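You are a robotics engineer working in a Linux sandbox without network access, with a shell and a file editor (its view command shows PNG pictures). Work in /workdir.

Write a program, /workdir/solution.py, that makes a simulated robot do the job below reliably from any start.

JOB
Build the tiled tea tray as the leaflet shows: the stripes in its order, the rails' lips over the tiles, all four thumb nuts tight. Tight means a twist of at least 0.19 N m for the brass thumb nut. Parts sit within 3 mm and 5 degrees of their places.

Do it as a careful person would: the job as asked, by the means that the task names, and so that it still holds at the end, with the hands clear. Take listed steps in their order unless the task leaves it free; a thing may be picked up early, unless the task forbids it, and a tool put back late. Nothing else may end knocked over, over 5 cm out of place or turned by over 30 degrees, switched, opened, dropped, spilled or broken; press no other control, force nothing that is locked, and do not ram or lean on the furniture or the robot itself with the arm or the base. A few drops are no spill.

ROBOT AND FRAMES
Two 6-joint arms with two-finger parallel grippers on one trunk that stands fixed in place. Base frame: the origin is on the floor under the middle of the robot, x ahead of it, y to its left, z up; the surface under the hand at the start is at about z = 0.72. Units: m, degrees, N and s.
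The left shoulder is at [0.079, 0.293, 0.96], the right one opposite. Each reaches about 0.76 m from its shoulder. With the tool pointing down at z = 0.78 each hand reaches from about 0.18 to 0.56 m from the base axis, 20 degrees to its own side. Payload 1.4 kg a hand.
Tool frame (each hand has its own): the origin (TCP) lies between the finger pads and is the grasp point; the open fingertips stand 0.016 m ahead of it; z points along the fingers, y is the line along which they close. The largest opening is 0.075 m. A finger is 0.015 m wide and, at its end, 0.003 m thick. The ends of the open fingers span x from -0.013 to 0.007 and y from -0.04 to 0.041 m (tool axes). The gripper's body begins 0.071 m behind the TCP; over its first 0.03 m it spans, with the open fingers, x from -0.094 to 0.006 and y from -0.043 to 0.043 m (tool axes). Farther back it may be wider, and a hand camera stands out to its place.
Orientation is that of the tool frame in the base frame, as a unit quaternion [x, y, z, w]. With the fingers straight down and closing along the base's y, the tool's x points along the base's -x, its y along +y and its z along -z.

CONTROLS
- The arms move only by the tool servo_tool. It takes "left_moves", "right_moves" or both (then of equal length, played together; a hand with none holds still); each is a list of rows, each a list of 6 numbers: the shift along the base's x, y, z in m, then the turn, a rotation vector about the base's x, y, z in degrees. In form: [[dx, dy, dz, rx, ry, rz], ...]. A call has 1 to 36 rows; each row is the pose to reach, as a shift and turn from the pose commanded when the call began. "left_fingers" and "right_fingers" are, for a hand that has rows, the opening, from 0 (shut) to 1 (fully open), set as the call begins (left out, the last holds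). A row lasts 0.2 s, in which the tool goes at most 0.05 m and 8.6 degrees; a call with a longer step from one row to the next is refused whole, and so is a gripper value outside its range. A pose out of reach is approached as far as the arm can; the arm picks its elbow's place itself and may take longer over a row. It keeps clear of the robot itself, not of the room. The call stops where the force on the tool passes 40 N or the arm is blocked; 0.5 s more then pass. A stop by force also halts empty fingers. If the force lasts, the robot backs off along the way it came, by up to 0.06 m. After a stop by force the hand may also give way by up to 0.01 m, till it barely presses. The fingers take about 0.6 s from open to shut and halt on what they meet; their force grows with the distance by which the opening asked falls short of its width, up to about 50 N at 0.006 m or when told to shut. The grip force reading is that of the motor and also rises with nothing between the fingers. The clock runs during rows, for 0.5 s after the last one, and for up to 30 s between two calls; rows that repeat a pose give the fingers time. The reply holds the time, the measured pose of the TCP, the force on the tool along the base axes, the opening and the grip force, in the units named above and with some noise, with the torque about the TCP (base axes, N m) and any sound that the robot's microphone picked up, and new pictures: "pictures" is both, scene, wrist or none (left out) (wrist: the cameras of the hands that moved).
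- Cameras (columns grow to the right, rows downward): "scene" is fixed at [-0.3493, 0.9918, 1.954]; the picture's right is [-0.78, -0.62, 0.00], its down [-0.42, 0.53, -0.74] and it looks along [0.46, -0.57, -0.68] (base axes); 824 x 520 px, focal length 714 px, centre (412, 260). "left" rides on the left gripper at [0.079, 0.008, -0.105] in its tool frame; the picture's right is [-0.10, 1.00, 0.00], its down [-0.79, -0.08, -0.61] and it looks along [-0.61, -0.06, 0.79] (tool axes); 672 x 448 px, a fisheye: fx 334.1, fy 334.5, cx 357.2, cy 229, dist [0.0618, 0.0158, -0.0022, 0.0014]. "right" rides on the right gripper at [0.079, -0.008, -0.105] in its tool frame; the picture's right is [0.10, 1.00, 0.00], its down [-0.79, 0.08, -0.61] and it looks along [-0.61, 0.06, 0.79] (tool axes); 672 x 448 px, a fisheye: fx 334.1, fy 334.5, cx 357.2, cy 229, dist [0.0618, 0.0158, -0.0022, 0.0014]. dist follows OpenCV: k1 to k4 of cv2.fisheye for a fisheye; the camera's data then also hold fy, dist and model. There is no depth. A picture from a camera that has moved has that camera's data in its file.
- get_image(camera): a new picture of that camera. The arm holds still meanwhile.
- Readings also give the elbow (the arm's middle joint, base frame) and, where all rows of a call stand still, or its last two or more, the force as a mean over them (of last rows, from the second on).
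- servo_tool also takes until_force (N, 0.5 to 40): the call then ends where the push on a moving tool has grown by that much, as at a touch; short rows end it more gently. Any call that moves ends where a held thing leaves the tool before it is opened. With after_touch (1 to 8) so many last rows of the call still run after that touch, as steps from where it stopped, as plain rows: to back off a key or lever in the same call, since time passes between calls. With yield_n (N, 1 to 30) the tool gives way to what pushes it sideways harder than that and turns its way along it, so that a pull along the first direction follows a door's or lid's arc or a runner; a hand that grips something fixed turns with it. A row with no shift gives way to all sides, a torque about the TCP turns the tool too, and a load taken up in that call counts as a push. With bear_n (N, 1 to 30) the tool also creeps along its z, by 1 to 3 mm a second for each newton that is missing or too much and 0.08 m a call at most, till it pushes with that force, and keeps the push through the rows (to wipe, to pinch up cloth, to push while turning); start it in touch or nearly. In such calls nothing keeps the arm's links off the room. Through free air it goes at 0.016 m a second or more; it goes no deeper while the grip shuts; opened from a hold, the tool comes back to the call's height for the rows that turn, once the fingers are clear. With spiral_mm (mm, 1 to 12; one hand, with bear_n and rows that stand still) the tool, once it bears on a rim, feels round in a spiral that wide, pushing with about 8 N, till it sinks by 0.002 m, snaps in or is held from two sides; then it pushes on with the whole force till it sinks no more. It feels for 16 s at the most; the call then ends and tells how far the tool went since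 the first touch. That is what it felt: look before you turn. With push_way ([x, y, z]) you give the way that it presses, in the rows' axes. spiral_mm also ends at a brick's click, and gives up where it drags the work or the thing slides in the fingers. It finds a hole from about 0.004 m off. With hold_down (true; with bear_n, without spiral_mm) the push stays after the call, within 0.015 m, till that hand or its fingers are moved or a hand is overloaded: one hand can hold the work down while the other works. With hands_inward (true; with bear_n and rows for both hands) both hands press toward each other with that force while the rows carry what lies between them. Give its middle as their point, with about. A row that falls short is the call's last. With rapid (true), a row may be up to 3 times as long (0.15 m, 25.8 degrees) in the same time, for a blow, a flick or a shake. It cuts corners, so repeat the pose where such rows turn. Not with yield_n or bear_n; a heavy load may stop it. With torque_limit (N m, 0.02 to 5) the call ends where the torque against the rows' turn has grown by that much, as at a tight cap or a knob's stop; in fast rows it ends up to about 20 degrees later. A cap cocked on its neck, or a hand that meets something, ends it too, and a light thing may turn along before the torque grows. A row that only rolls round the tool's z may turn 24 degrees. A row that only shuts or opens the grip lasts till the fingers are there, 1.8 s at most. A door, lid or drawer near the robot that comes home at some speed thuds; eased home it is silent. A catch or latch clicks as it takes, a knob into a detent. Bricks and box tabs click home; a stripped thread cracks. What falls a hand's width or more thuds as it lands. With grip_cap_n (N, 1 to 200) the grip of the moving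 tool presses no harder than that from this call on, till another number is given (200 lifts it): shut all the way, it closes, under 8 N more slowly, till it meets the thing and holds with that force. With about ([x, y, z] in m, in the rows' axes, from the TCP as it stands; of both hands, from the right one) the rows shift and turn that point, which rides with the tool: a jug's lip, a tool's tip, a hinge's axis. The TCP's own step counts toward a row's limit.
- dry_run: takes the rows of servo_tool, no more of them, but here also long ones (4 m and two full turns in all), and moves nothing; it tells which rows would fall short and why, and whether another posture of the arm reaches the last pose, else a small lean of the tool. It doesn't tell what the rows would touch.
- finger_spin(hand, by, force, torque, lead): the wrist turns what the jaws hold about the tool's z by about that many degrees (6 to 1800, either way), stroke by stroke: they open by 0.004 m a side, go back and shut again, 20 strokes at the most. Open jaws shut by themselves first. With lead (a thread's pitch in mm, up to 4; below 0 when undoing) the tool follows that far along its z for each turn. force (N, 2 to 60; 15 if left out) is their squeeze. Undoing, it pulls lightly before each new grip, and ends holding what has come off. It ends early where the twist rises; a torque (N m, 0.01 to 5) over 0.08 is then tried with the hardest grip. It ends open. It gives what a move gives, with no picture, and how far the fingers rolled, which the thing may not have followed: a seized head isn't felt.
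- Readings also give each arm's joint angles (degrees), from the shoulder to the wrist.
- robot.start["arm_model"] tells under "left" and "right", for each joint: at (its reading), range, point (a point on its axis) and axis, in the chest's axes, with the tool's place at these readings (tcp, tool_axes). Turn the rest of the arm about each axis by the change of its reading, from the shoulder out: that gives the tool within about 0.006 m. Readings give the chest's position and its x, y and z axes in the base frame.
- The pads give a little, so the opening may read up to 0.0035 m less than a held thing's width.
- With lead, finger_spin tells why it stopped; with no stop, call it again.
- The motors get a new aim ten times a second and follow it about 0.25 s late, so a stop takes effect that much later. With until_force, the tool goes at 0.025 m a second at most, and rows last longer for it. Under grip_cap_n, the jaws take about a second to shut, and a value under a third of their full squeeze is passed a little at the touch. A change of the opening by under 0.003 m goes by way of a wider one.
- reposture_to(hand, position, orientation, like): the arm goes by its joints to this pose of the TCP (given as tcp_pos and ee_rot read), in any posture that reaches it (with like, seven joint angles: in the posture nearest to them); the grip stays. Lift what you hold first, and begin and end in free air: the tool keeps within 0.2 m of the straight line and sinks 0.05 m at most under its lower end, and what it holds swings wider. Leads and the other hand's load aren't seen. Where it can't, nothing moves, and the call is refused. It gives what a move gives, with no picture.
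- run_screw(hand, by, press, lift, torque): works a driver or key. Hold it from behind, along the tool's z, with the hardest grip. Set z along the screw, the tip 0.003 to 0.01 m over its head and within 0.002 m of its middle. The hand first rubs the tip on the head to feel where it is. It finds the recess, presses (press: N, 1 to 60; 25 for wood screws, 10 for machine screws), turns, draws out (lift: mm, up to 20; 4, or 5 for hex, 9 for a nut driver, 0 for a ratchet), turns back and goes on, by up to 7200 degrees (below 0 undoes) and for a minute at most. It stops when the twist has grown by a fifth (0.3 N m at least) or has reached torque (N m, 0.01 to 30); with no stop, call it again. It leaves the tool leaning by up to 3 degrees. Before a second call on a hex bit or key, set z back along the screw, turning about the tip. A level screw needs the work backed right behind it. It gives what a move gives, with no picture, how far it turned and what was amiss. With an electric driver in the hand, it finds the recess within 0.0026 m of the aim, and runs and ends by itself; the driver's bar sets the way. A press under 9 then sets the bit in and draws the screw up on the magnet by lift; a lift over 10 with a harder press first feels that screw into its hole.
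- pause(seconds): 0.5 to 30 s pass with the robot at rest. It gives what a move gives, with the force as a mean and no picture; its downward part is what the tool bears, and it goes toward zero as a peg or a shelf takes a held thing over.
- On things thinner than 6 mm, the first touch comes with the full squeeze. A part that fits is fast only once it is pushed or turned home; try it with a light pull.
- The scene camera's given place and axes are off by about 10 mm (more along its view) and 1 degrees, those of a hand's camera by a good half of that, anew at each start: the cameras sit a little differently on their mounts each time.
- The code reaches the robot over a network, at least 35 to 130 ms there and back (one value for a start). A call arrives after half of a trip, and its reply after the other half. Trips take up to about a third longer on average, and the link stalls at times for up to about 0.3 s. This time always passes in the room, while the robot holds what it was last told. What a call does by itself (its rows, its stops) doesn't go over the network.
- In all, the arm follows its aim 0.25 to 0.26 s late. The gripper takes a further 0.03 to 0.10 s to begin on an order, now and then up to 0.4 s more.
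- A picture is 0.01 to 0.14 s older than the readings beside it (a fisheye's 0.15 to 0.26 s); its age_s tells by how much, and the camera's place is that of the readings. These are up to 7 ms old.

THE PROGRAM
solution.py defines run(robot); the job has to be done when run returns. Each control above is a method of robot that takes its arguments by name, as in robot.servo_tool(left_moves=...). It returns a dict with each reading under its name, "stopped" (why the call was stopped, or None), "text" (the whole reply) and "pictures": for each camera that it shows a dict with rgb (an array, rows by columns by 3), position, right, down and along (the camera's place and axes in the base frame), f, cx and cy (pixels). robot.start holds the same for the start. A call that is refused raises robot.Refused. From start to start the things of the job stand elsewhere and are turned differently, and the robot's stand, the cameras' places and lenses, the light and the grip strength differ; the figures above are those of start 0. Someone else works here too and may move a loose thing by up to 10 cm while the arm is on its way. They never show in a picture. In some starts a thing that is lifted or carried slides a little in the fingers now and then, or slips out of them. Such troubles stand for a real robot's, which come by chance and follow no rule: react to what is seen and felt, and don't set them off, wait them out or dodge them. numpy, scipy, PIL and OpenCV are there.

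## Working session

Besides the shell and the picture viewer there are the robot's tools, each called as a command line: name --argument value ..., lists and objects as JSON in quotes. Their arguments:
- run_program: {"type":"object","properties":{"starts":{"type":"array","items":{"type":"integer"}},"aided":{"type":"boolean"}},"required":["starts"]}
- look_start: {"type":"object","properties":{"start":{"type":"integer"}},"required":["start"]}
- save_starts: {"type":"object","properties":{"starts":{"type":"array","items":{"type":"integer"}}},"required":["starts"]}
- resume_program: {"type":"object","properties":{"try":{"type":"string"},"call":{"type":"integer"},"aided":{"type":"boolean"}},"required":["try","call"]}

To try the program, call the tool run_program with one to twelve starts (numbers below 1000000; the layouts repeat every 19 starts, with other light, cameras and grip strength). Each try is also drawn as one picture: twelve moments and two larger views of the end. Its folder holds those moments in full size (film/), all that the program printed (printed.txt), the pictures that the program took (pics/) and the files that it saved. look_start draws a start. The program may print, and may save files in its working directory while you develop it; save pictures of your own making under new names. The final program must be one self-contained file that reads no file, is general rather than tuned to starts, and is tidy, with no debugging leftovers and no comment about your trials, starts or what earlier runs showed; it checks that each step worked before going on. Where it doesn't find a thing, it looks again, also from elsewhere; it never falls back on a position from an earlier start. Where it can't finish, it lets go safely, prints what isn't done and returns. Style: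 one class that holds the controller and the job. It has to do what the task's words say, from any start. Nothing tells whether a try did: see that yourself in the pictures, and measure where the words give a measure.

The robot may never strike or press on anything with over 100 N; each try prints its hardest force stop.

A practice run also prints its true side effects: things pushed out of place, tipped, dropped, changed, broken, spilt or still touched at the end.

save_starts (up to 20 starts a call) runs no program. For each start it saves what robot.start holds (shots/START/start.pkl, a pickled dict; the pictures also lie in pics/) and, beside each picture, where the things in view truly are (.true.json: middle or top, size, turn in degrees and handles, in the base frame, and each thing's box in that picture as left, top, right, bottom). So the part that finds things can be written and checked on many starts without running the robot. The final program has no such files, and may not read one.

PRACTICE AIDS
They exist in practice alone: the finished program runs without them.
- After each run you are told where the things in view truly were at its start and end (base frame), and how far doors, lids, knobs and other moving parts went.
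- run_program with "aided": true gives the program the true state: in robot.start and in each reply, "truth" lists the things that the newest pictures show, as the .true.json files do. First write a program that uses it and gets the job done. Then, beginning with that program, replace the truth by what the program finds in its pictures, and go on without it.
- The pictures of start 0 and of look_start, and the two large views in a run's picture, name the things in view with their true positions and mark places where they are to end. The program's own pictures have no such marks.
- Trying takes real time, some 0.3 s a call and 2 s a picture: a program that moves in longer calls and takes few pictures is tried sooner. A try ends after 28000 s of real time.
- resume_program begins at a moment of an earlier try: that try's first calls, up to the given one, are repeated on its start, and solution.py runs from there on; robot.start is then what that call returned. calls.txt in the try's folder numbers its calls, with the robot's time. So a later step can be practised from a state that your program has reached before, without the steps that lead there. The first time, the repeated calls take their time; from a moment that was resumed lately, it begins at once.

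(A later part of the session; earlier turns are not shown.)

```bash
cd /workdir; ls runs | tail -15; wc -l src/*
```

```text
018_start103
018_start108
018_start115
019_start119
019_start120
019_start121
019_start122
019_start123
019_start124
019_start125
019_start126
019_start127
019_start128
019_start129
019_start134
    92 src/a_geometry.py
   110 src/b_kit.py
   379 src/c_vision.py
   122 src/d_arm.py
   532 src/e_search.py
   207 src/e_touch.py
   317 src/f_controller.py
   395 src/g_handling.py
   462 src/h_job.py
   109 src/z_dev.py
  2725 total
```

```bash
cd /workdir; for r in 124 129; do echo == $r; grep -E "STEP|TROUBLE|RAKE|PUSH|scan" runs/019_start$r/log.txt | cut -c1-220 | tail -40; done
```

```text
== 124
 118  290.9 TROUBLE the tile is not where it was
 122  301.2 scan [419.9 197.7 720.0] found tile-black [415.9 226.0 728.3 2.1] 0.70 missing []
 144  349.7 STEP 7 tile 7
 160  382.1 STEP 8 tile 8
 173  410.0 STEP 9 tile 9
 178  419.4 TROUBLE something beside the tile is in the way of the fingers
 182  429.4 scan [662.9 236.0 720.0] found tile-beige [663.8 235.7 727.1 0.3] 0.66 missing []
 184  445.7 TROUBLE something beside the tile is in the way of the fingers
 188  456.2 scan [662.8 235.7 720.0] found tile-beige [664.5 235.9 727.0 0.3] 0.60 missing []
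 191  473.3 TROUBLE something beside the tile is in the way of the fingers
 195  483.7 scan [663.2 235.8 720.0] found tile-beige [664.9 235.9 726.9 0.4] 0.54 missing [('tile', 'beige')]
 197  493.4 scan [384.8 276.2 720.0] found tile-beige-TIPPED [504.1 142.2 727.9 179.7] 0.47 missing [('tile', 'beige')]
 199  512.8 scan [504.1 142.2 720.0] found tile-beige [662.6 236.3 728.5 0.2] 0.51 missing [('tile', 'beige')]
 201  527.0 scan [671.6 54.7 720.0] found tile-beige [664.2 235.7 727.2 0.0] 0.47 missing [('tile', 'beige')]
 203  543.2 scan [665.6 254.6 720.0] found tile-beige [664.8 235.1 726.7 0.2] 0.49 missing [('tile', 'beige')]
 205  555.8 scan [501.5 389.8 720.0] found tile-beige [664.7 234.8 726.9 0.4] 0.55 missing [('tile', 'beige')]
 207  570.7 scan [526.2 230.4 720.0] found tile-beige [665.0 235.4 727.0 0.6] 0.49 missing [('tile', 'beige')]
 209  587.6 scan [402.3 26.6 720.0] found missing [('tile', 'beige')]
 212  611.0 scan [404.5 -383.5 720.0] found missing [('tile', 'beige')]
 214  632.9 scan [677.5 -145.2 720.0] found tile-beige-TIPPED [827.7 -87.5 719.9 7.1] 0.49 missing [('tile', 'beige')]
 215  642.3 scan [827.7 -87.5 720.0] found tile-beige [850.8 -28.6 719.8 24.3] 0.66 missing []
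 215  642.3 TROUBLE the tile is out of reach
 217  649.9 scan [850.8 -28.6 720.0] found missing [('tile', 'beige')]
 220  662.0 scan [384.8 276.2 720.0] found tile-beige [525.7 124.6 731.7 -178.6] 0.48 missing [('tile', 'beige')]
 222  682.6 scan [525.7 124.6 720.0] found tile-beige [662.7 236.1 728.1 0.2] 0.49 missing [('tile', 'beige')]
 224  700.8 scan [662.7 236.1 720.0] found tile-beige [663.9 235.4 727.0 0.3] 0.55 missing [('tile', 'beige')]
 226  711.1 scan [671.6 54.7 720.0] found tile-beige [664.5 235.2 726.8 -0.1] 0.45 missing [('tile', 'beige')]
 228  726.8 scan [665.6 254.6 720.0] found tile-beige [664.5 234.8 726.7 0.2] 0.50 missing [('tile', 'beige')]
 230  738.5 scan [501.5 389.8 720.0] found tile-beige [664.1 234.8 727.2 0.3] 0.56 missing [('tile', 'beige')]
 232  751.9 scan [526.2 230.4 720.0] found tile-beige [663.8 235.3 727.1 0.4] 0.50 missing [('tile', 'beige')]
 234  767.2 scan [402.3 26.6 720.0] found tile-beige [664.6 238.0 726.3 179.9] 0.38 missing [('tile', 'beige')]
 237  789.5 scan [404.5 -383.5 720.0] found missing [('tile', 'beige')]
 239  811.5 scan [677.5 -145.2 720.0] found tile-beige-TIPPED [824.6 -114.1 720.3 15.7] 0.47 missing [('tile', 'beige')]
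 241  827.0 scan [824.6 -114.1 720.0] found tile-beige [859.8 -90.2 719.9 8.1] 0.46 missing [('tile', 'beige')]
 241  827.0 scan [859.8 -90.2 720.0] found missing [('tile', 'beige')]
 243  843.3 scan [683.5 -345.1 720.0] found tile-beige [467.5 -248.2 732.7 3.4] 0.42 missing [('tile', 'beige')]
 245  864.0 scan [527.8 -489.8 720.0] found missing [('tile', 'beige')]
 247  877.8 scan [543.0 -329.3 720.0] found missing [('tile', 'beige')]
 249  899.7 scan [407.1 -133.3 720.0] found tile-beige [324.1 -329.1 719.9 89.8] 0.51 missing [('tile', 'beige')]
 251  920.5 scan [324.1 -329.1 720.0] found missing [('tile', 'beige')]
== 129
  41  164.4 STEP 2 tile 2
  56  189.1 STEP 3 tile 3
  72  213.8 STEP 4 tile 4
  87  238.8 STEP 5 tile 5
 105  267.4 STEP 6 tile 6
 119  293.6 STEP 7 tile 7
 133  320.8 STEP 8 tile 8
 153  365.8 STEP 9 tile 9
 156  379.2 TROUBLE something beside the tile is in the way of the fingers
 160  389.3 scan [676.1 272.9 720.0] found tile-beige [678.1 273.3 727.3 0.9] 0.64 missing []
 165  409.5 TROUBLE something beside the tile is in the way of the fingers
 169  420.1 scan [676.9 272.8 720.0] found tile-beige [678.6 273.2 727.1 0.9] 0.59 missing []
 174  438.8 TROUBLE something beside the tile is in the way of the fingers
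 178  448.8 scan [678.0 272.6 720.0] found tile-beige [678.7 273.2 727.0 0.9] 0.52 missing [('tile', 'beige')]
 180  458.6 scan [420.4 325.9 720.0] found tile-beige [679.1 273.1 727.1 0.9] 0.40 missing [('tile', 'beige')]
 182  479.0 scan [673.8 66.9 720.0] found tile-beige [678.9 273.6 727.0 -179.1] 0.49 missing [('tile', 'beige')]
 184  494.1 scan [695.5 265.7 720.0] found tile-beige [677.6 272.9 727.9 1.1] 0.55 missing [('tile', 'beige')]
 186  507.1 scan [551.6 422.3 720.0] found tile-beige [677.3 273.2 727.8 0.7] 0.52 missing [('tile', 'beige')]
 188  520.5 scan [554.2 261.1 720.0] found tile-beige [678.3 272.2 727.2 1.2] 0.55 missing [('tile', 'beige')]
 190  533.8 scan [403.2 76.3 720.0] found missing [('tile', 'beige')]
 193  556.9 scan [348.8 -330.2 720.0] found tile-beige [390.0 -195.7 723.5 172.2] 0.47 missing [('tile', 'beige')]
 195  578.4 scan [390.0 -195.7 720.0] found tile-beige [329.9 -406.0 733.8 87.4] 0.47 missing [('tile', 'beige')]
 197  601.4 scan [329.9 -406.0 720.0] found tile-beige [443.4 -208.4 725.8 0.7] 0.47 missing [('tile', 'beige')]
 199  619.7 scan [443.4 -208.4 720.0] found missing [('tile', 'beige')]
 201  640.8 scan [652.1 -131.9 720.0] found tile-beige [369.1 51.4 733.0 83.6] 0.45 missing [('tile', 'beige')]
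 204  661.6 scan [369.1 51.4 720.0] found missing [('tile', 'beige')]
 207  685.3 scan [630.4 -330.7 720.0] found tile-beige [437.3 -198.4 725.7 3.4] 0.43 missing [('tile', 'beige')]
 209  705.3 scan [456.2 -452.5 720.0] found missing [('tile', 'beige')]
 211  721.4 scan [493.4 -295.6 720.0] found tile-beige [399.1 -201.2 728.0 -0.2] 0.49 missing [('tile', 'beige')]
 213  739.5 scan [385.9 -82.7 720.0] found missing [('tile', 'beige')]
 216  770.7 TROUBLE something beside the tile is in the way of the fingers
 220  781.0 scan [676.9 272.1 720.0] found tile-beige [678.6 273.2 727.3 0.9] 0.48 missing [('tile', 'beige')]
 222  790.5 scan [420.4 325.9 720.0] found tile-beige [680.2 272.9 727.1 0.9] 0.33 missing [('tile', 'beige')]
 224  810.0 scan [673.8 66.9 720.0] found tile-beige [679.7 273.7 726.5 0.7] 0.43 missing [('tile', 'beige')]
 226  824.7 scan [695.5 265.7 720.0] found tile-beige [678.1 272.7 727.6 1.0] 0.47 missing [('tile', 'beige')]
 228  836.9 scan [551.6 422.3 720.0] found tile-beige [676.9 273.7 728.0 0.7] 0.47 missing [('tile', 'beige')]
 230  850.6 scan [554.2 261.1 720.0] found tile-beige [677.7 272.0 727.5 0.6] 0.50 missing [('tile', 'beige')]
 232  865.1 scan [403.2 76.3 720.0] found missing [('tile', 'beige')]
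    for part in self.scan(seen[-1], guesses):
  File "solution.py", line 2170, in scan
```

```bash
cd /workdir; cat src/g_handling.py
```

```text
    # ------------------------------------------------------------ looking

    def others(self, *parts):
        """Everything that the hand could meet, apart from those parts."""
        held = [arm.held for arm in self.arms.values()]
        return without(self.things() + self.mats + self.clutter + self.snags, *parts, *held)

    def over_board(self, pose, margin=0.0):
        return (np.abs(apply(inverse(self.board.pose), pose[:3, 3])[:2]) < self.board.size[:2] / 2 + margin).all()

    def look(self, arm, reply=None, focus=None, at_board=None, firm=False):
        """Corrects the tool's pose on a picture, and measures the held part and the parts nearby.
        The focus is a part that may lie a few millimetres off; its merit is noted.  A firm look
        keeps close to the last one that wasn't, as it must where the hand's load hides much."""
        reply = reply or self.move(arm, rest=2, picture=True)
        old = self.tool(arm)  #dbg
        arm.fix = arm.sure_fix if firm else np.eye(4)
        view, tool = self.view_of(arm, reply), self.tool(arm)
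        if arm.held:
            self.fit_held(arm, view)
            mask_part(view, arm.held)
        if at_board is None:
            at_board = firm or self.over_board(focus.pose if focus else tool, 0.01)
        pivot = np.r_[tool[:2, 3], TABLE + 0.02]
        around = [thing for thing in without(self.things(), arm.held)
                  if norm(thing.pose[:3, 3] - pivot) < 0.2 + thing.size[0] / 2 + (thing is self.board)]
        near = [thing for thing in around if self.over_board(thing.pose) == at_board]
        anchors = [thing for thing in near if thing.play < 0.5 or not at_board]
        freedom = freedom_of(1, 1, 0.4, 0.12, 0.12, 0.15) if firm else freedom_of(2, 2, 1.2, 0.3, 0.3, 0.4)
        camera = movable(view, freedom, pivot)
        share = register(view, anchors, around, freedom, pivot, 8 if firm else 12)
        if firm and share is not None and share < 0.42:
            dbg('firm look fails', share)  #dbg
            return self.look(arm, at_board=True)
        if at_board and not firm and share is not None:
            self.follow_board(view, camera[3], share, anchors, around, pivot)
        if focus:
            focus.merit = fit_loose([view], focus, self.others(focus), without(around, focus), 2.0, 12)
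            settle_part(focus, self.others(focus))
        unsure = [part for part in near if part.play > 0]
        free = [movable(part, part_freedom(part)) for part in unsure]
        polish([view], near, [camera, *free], without(around, *near), (2.0, 1.3, 1.0))
        for part, _, _, before in free:
            if part is not focus and (part.play < 0.5 or clearness([view], part, without(around, part)) < 0.5):
                part.pose = before
        arm.fix = view.pose @ inverse(true_tool(arm.foot, arm.errors, arm.read) @ arm.mount)
        arm.sure_fix = arm.sure_fix if firm else arm.fix
        if arm.held:
            arm.held.pose = self.tool(arm) @ arm.grip
        dbg_look(self, arm, view, old, focus, around, share, firm)  #dbg
        return view

    def follow_board(self, view, expected, share, anchors, around, pivot):
        """A view that is farther from its expected pose than the arm errs means that the board has slid."""
        random = np.random.default_rng(0)
        for _ in range(8):
            if share < 0.54:
                start = nudged(expected, freedom_of(5, 5, 2, 0.5, 0.5, 1) @ random.normal(size=6), pivot)
                wide = Record(**dict(vars(view), pose=start))
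                register(wide, anchors, around, freedom_of(6, 6, 2, 0.5, 0.5, 2), pivot, 30)
                better = register(wide, anchors, around, freedom_of(2, 2, 2, 0.6, 0.6, 0.6), pivot, 6) or 0.0
                dbg('wide register', share, better)  #dbg
                if better > max(share + 0.08, 0.45):
                    view.pose, share = wide.pose, better
        if share < 0.38:
            self.lost = self.board
            raise RuntimeError('the board is not where it was')
        step = difference(expected, view.pose, pivot) * (1, 1, 0, 0, 0, 1)
        if share > 0.5 and (norm(step[:2]) > 0.004 or abs(step[5]) > DEG):
            dbg('board slid', mmdeg(step))  #dbg
            slide = nudged(np.eye(4), 0.8 * step, pivot)
            view.pose = slide @ view.pose
            self.shift_board(slide)

    def shift_board(self, motion):
        """Notes that the board has moved, with all that lies on it."""
        for thing in [thing for thing in self.things() if self.over_board(thing.pose)]:
            thing.pose = motion @ thing.pose

    def fit_held(self, arm, view):
        """Measures how the held part sits in the fingers: as it was gripped, or else as it has slid."""
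        part, tool = arm.held, self.tool(arm)
        pivot, turns, tries = apply(tool, (0, 0, TIP - 0.003)), part.kind != 'nut', []
        for grip, slide, swing, reach in ((arm.first_grip, 1.2, 1.0, 9), (arm.grip, 5.0, 5.0, 24)):
            part.pose = tool @ grip
            shift_to_edges([view], part, [], freedom_of(slide, 0.3, 0.4 * slide, 0, swing, 0.4 * turns, axes=part.pose), reach, pivot)
            freedom = freedom_of(1.2, 0.3, 0.5, 0.2, 0.8, 0.4 * turns, axes=part.pose)
            polish([view], [part], [movable(part, freedom, pivot)])
            tries.append((clearness([view], part, []) - 0.08 * len(tries), part.pose))
            if tries[0][0] > 0.65:
                break
        part.merit, part.pose = max(tries, key=lambda attempt: attempt[0])
        arm.grip = inverse(tool) @ part.pose

    # ------------------------------------------------------------ planning

    def strain(self, arm, part, pose, grips, play=None):
        """What each grip costs the arm on the part at that pose (infinite where it can't be had), and
        the best turn of the part for it.  With a play, the open hand must also stay clear of things."""
        turns = symmetries(part)
        tools = pose @ turns[:, None] @ grips
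        room = np.minimum(self.room(arm, tools), self.room(arm, raised(tools, HOVER)) + 3 * DEG)
        roll = self.postures(arm, tools)[0][..., 5]
        costs = np.maximum(1 - room / (12 * DEG), 0) * 2 + (roll / 2) ** 2 + (self.stretch(arm, tools) / (8 * DEG)) ** 2
        costs[room < 1.5 * DEG] = np.inf
        if play:
            turn, grip = np.nonzero(np.isfinite(costs))
            costs[turn, grip] += np.where(grips_clear(part, pose @ turns[turn], grips[grip], play, self.others(part)), 0, np.inf)
        return costs.min(0), turns[costs.argmin(0)]

    def carries(self, arm, part, start, goal, grips, careful=True):
        """The cheapest way for the arm to take the part from one pose to another, or None."""
        costs, turns = self.strain(arm, part, start, grips.poses, careful * PLAY)
        good = np.flatnonzero(np.isfinite(costs))
        if not len(good):
            return None
        more, last = self.strain(arm, part, goal, grips.ends[good], careful * PLAY / 2)
        total = grips.costs[good] + costs[good] + more
        best = total.argmin()
        if np.isinf(total[best]):
            return None
        return Record(arm=arm, cost=total[best], turn=turns[good[best]], last=last[best],
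                      grip=grips.poses[good[best]], hold=grips.holds[good[best]])

    def cheapest(self, part, start, goal, grips, careful=True):
        plans = [self.carries(arm, part, start, goal, grips, careful) for arm in self.workers]
        return min(filter(None, plans), key=lambda plan: plan.cost, default=None)

    def staging_spots(self, part):
        """Level poses on the board where the part may be put down for a new grip."""
        things, spots = self.others(part), []
        yaws = (0,) if part.kind == 'nut' else np.arange(0, 2 * np.pi / len(symmetries(part)), 15 * DEG)
        for u, v, yaw in itertools.product(np.arange(-0.1, 0.11, 0.025), (-0.035, 0, 0.035), yaws):
            spot = level_spot(part, *apply(self.board.pose, (u, v, 0))[:2], yaw_of(self.board.pose) + yaw, things)
            if spot is not None and spot[2, 3] < TABLE + FLOOR + TILE_HEIGHT + 0.002:
                spots.append(spot)
        return spots

    def plan_carry(self, part, goal):
        """The next carry on the part's way to the goal: there at once, or to a spot for a new grip.
        A tipped part is rolled there so far that it will fall on its underside."""
        grips = grips_on(part)
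        square = some_grips(grips, grips.square)
        if part.kind == 'tile':
            square.ends = np.array([dip(pose) @ pose for pose in square.poses])
        direct = None if leans(part) or part.tipped else self.cheapest(part, part.pose, goal, square)
        if direct:
            direct.spot = None
            if direct.cost < 4.5:
                return direct
        costs = np.min([self.strain(arm, part, part.pose, grips.poses, PLAY)[0] for arm in self.workers], 0) + grips.costs
        order = np.argsort(costs)[:min(np.isfinite(costs).sum(), 80)]
        if not len(order):
            return None
        first, routes = some_grips(grips, order), []
        roll = raised(about(0, 55 * DEG), 0.003 + 0.4 * part.size[1]) if part.tipped else np.eye(4)
        for spot in self.staging_spots(part):
            legs = [self.cheapest(part, part.pose, spot @ roll, first, False), self.cheapest(part, spot, goal, square, False)]
            if all(legs):
                routes.append((legs[0].cost + legs[1].cost + 6 * norm((spot - self.board.pose)[:2, 3]), spot))
        for cost, spot in sorted(routes, key=lambda route: route[0])[:20]:
            if direct and direct.cost < cost + 2.5:
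                break
            plan = self.cheapest(part, part.pose, spot @ roll, first)
            if plan and self.cheapest(part, spot, goal, square):
                plan.spot = spot @ roll
                return plan
        return direct

    # ------------------------------------------------------------ picking and putting

    def hover(self, part, plan):
        """Brings the open hand over the part and measures it.  Tells whether the plan still holds."""
        before, goal = part.pose, raised(part.pose @ plan.turn @ plan.grip, HOVER)
        self.look(plan.arm, self.travel(plan.arm, goal, gap=opening(part, plan.grip), rest=3, picture=True), part)
        if part.merit < 0.35:
            self.lost = part
            raise RuntimeError(f'the {part.kind} is not where it was')
        step, pose = difference(part.pose, before), raised(part.pose @ plan.turn, MM)
        clear = grips_clear(part, pose[None], plan.grip[None], PLAY - MM / 2, self.others(part))[0]
        return clear and norm(step[:3]) < 0.007 and norm(step[3:]) < 8 * DEG

    def descend(self, arm, grasp, depth):
        """Lowers the open hand to the grasp.  Tells whether it gets deep enough: the fingers may
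        come to rest on the ground a little early, but not on the top of anything."""
        self.move(arm, raised(grasp, 0.012), grasp, pace=0.4, rest=2)
        for index in range(3):
            step = difference(grasp, self.tool(arm))
            resting = difference(arm.read, arm.command)[2] > 0.0035 and arm.force[2] > 6
            if resting or norm(step[:2]) < 0.0015 and abs(step[2]) < 0.0006:
                break
            self.correct(arm, grasp)
        return depth + difference(grasp, self.tool(arm))[2] > 0.0015

    def pick(self, part, plan):
        """Grips the part below the hand as planned, and lifts it clear."""
        arm, width, grasp = plan.arm, grip_width(part), part.pose @ plan.turn @ plan.grip
        tips = apply(grasp, [(0, way * arm.gap / 2, TIP) for way in (-1, 1)])
        top = apply(part.pose, part.size[2] / 2 * UP)[2] + part.size[2] / 2
        if not self.descend(arm, grasp, top - tips[:, 2].mean()):
            self.lost = part
            self.snags += [block('snag', rigid(tip), [box(0.003, 0.003, 0, 0.004)]) for tip in tips]
            raise RuntimeError(f'something beside the {part.kind} is in the way of the fingers')
        self.move(arm, gap=0, rest=3)
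        dbg('gripped', name_of(part), 'gap', arm.gap / MM, 'of', width / MM)  #dbg
        if not width - 0.004 < arm.gap < width + 0.012:
            self.lost = part
            raise RuntimeError(f'the fingers missed the {part.kind}')
        planned = inverse(plan.turn @ plan.grip)
        slip = difference(inverse(self.tool(arm)) @ part.pose, planned) * (1, 0, 1, 0, 1, 0)
        arm.first_grip = nudged(inverse(plan.turn @ plan.hold), slip)
        arm.held, arm.grip, arm.picked_at = part, arm.first_grip, self.tool(arm)
        part.place, part.play, part.sure, self.snags = None, 1.5, True, []
        self.move(arm, raised(self.tool(arm), 0.015), pace=0.25)

    def offer(self, arm, place, height=0.0):
        """The tool's pose that holds the part so high over a place on the board."""
        return raised(self.board.pose @ place @ inverse(arm.grip), height)

    def miss(self, part, place, height=0.0):
        """How far a part is from so high over its place: shifts and turns along its own axes."""
        return difference(inverse(raised(self.board.pose @ place, height)) @ part.pose, np.eye(4))

    def bring(self, arm, place, height):
        """Carries the held part to so high over the place, and looks."""
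        self.look(arm, self.travel(arm, self.offer(arm, place, height), rest=3, picture=True), at_board=True)
        if arm.held.merit < 0.25:
            raise RuntimeError(f'the {arm.held.kind} sits askew in the fingers')

    def hold_at(self, arm, place, height, pace=0.3):
        """Takes the held part a short way, to so high over the place, and looks."""
        self.look(arm, self.move(arm, self.offer(arm, place, height), pace=pace, rest=3, picture=True), firm=True)

    def line_up(self, arm, place, height, tolerances, tries=6):
        """Brings the held part from nearly to just so high over the place.  Tells whether it comes
        within about the tolerances (mm along, across and up)."""
        lever = arm.held.size[0] / 2 * (arm.held.kind != 'nut')
        for index in range(tries + 1):
            off = np.abs(self.miss(arm.held, place, height))
            dbg('line_up', mmdeg(self.miss(arm.held, place, height)))  #dbg
            if (off[:3] + lever * np.array([0, 0.7 * off[5], 0.5 * off[4]]) < np.multiply(tolerances, MM + index * MM / 7)).all():
                return True
            if index == tries or index > 1 and norm(difference(arm.read, arm.command)[:2]) > 0.009:
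                return False
            self.look(arm, self.correct(arm, self.offer(arm, place, height), picture=True), firm=True)

    def release(self, arm, place, play=PLAY, rise=HOVER):
        """Lets go over the place, lifts the hand and measures where the part has come to lie."""
        part, arm.held = arm.held, None
        self.move(arm, gap=grip_width(part) + 2 * play, rest=2)
        part.pose = flat_pose(*part.pose[:2, 3], TABLE + place[2, 3], yaw_of(part.pose))
        here = self.tool(arm)
        reply = self.move(arm, raised(here, 0.008), self.lifted(arm, here, here[2, 3] + rise), pace=0.5, rest=3, picture=True)
        self.look(arm, reply, part, at_board=True)

    def stage(self, arm, place):
        """Lays the held part down on the board; it is let go a little higher if its pose is in doubt."""
        self.look(arm, self.travel(arm, self.offer(arm, place, 0.018), rest=3, picture=True), at_board=True)
        doubt = arm.held.kind == 'nut' or arm.held.merit < 0.3 or self.room(arm, self.offer(arm, place)) < 0
        if doubt:
            arm.grip = arm.first_grip
        self.move(arm, self.offer(arm, place, 0.003 if doubt else 0.0005), pace=0.2, rest=2, may_stop=True)
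        self.release(arm, place)

    def tip_over(self, arm, pose):
        """Lets go of the held part in that rolled pose, and draws the fingers out from under it."""
        part, goal = arm.held, pose @ inverse(arm.grip)
        self.travel(arm, raised(goal, 0.012), rest=3)
        self.move(arm, goal, pace=0.2, rest=2, may_stop=True)
        arm.held, back = None, goal @ rigid((0, 0, -0.022))
        self.move(arm, gap=grip_width(part) + 0.006, rest=2)
        self.move(arm, back, raised(back, HOVER), pace=0.3)

    def advance(self, part, place, height):
        """One step toward holding the part so high over its place on the board.  If it is the last,
        returns the arm and the place, turned as the part will lie."""
        plan = self.plan_carry(part, raised(self.board.pose @ place, height))
        if plan is None:
            self.make_reachable(part)
        elif self.hover(part, plan):
            dbg_plan(part, plan)  #dbg
            turn = plan.last @ inverse(plan.turn)
            self.pick(part, plan)
            if plan.spot is None:
                return plan.arm, place @ turn
            if part.tipped:
                self.tip_over(plan.arm, plan.spot @ turn)
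            else:
                self.stage(plan.arm, inverse(self.board.pose) @ plan.spot @ turn)
            if part.tipped or part.kind == 'nut' and part.merit < 0.68:
                self.find_again(part)
        return None

    def make_reachable(self, part):
        """Rakes a part that no hand can grip, or else takes a nearer neighbour out of the way."""
        if self.rake(part):
            return
        around = apply(part.pose, footprint(part, 0.035))
        neighbours = [other for other in self.parts if other.place is None and other.kind == part.kind
                      and self.remoteness(other) < self.remoteness(part) and ground_height(around, [other]).max() > TABLE]
        if not neighbours:
            self.lost = part
            raise RuntimeError(f'the {part.kind} is out of reach')
        other = neighbours[0]
        plan = self.cheapest(other, other.pose, raised(other.pose, HOVER), some_grips(grips_on(other), slice(None)))
        if plan is None:
            self.make_reachable(other)
        elif self.hover(other, plan):
            self.pick(other, plan)
            self.put_aside(plan.arm)

    def fetch(self, name, place, height=0.0):
        """Gets a part of that kind and colour into a hand, as advance() tells it."""
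        for _ in range(14):
            holding = self.advance(self.choose(*name), place, height)
            if holding:
                return holding
        raise RuntimeError(f'no grip on the {name[0]} serves')

    # ------------------------------------------------------------ pushing

    def ease(self, part, pose, grips):
        """How far from its limits an arm stays in the best grip that it has room for on the part there."""
        poses = np.repeat(pose @ symmetries(part), len(grips), 0)
        grips = np.tile(grips, (len(symmetries(part)), 1, 1))
        room = np.max([self.room(arm, poses @ grips) for arm in self.workers
                       if arm is self.nearest_arm(pose) or self.distance(arm, pose) < 0.7], 0)
        best = np.argsort(-room)[:min(100, (room > 0).sum())]
        return room[best[grips_clear(part, poses[best], grips[best], PLAY, self.others(part))]].max(initial=0.0)

    def rake(self, part):
        """Makes the first of up to three pushes after which the part can be gripped, if there are such."""
        grips, things = grips_on(part).poses, self.others(part)
        offsets = np.abs(grips @ (0, 0, TIP, 1))[:, 0]
        grips = grips[offsets > offsets.max() - 0.012]
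        best, needed = None, min(self.ease(part, part.pose, grips), 5 * DEG) - DEG
        for levels in ([(0.3, 0.6, 1)], [(0.5, 1)] * 2, [(1,), (1,), (0.5, 1)]):
            routes = [[]]
            for shares in levels:
                routes = [route + [push] for route in routes
                          for push in pushes_on(part, route[-1].pose if route else part.pose, things, shares)
                          if route or self.plan_push(part, *push.stroke)]
            rated = [(min(self.ease(part, route[-1].pose, grips), 14 * DEG)
                      - sum(2 * DEG + 0.3 * push.stroke[2] for push in route), route) for route in routes]
            for merit, route in sorted(rated, key=lambda pair: -pair[0]):
                if merit > needed and all(self.plan_push(part, *push.stroke) for push in route[1:]):
                    best, needed = route, merit
            if best and needed > 4 * DEG:
                break
        if best:
            dbg('RAKE', name_of(part), where(part.pose), 'merit', needed / DEG, *[where(push.pose) for push in best])  #dbg
            self.push(part, *best[0].stroke)
            part.pose = best[0].pose
            self.find_again(part)
        return bool(best)

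    def plan_push(self, part, point, way, distance, tip_height):
        """The cheapest arm and tool pose with which to push the part from that point, or None."""
        poses, costs = push_poses(part, point, way, tip_height)
        path = [rigid(way * along + UP * up) for along, up in ((-PLAY, 0), (distance, 0), (distance / 2, 0), (-PLAY, 0.016))]
        plans = []
        for arm in self.workers:
            room = np.min([self.room(arm, shift @ poses) for shift in path], 0)
            total = np.where(room > DEG, costs + 2 * np.maximum(1 - room / (12 * DEG), 0), np.inf)
            good = np.argsort(total)[:min(40, np.isfinite(total).sum())]
            for shift in path[:3]:
                good = good[hand_clear(shift @ poses[good], 0.0, self.others(part))]
            plans += [Record(arm=arm, pose=poses[index], cost=total[index]) for index in good[:1]]
        return min(plans, key=lambda plan: plan.cost, default=None)

    def push(self, part, point, way, distance, tip_height):
        """Pushes a part with the shut fingers; the point is on its upper edge."""
        plan = self.plan_push(part, point, way, distance, tip_height)
        if plan is None:
            raise RuntimeError(f'the fingers can not get at the {part.kind}')
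        arm, seen = plan.arm, part.pose
        dbg('PUSH', name_of(part), arm.side, point * 1000, way, distance / MM, 'cost', plan.cost)  #dbg

        def at(along, up=0.0):
            moved = (apply(part.pose @ inverse(seen), point) - point) * (1, 1, 0)
            return rigid(moved + way * along + UP * up) @ plan.pose

        reply = self.travel(arm, at(-PLAY, 0.016), gap=0, rest=3, picture=True)
        self.look(arm, reply, part if part.play > 0.5 else None, self.over_board(part.pose, 0.01))
        if 0 < part.merit < 0.2 and part.place is None:
            self.lost = part
            raise RuntimeError(f'the {part.kind} is not where it was')
        self.move(arm, at(-PLAY), pace=0.25, rest=2)
        self.correct(arm, at(-PLAY))
        self.move(arm, at(distance), pace=0.15, rest=2)
        for _ in range(3):
            if difference(at(distance), self.tool(arm))[:3] @ way > MM:
                self.correct(arm, at(distance))
        self.move(arm, at(distance - 0.004), at(distance - 0.006, 0.016), pace=0.3)
```

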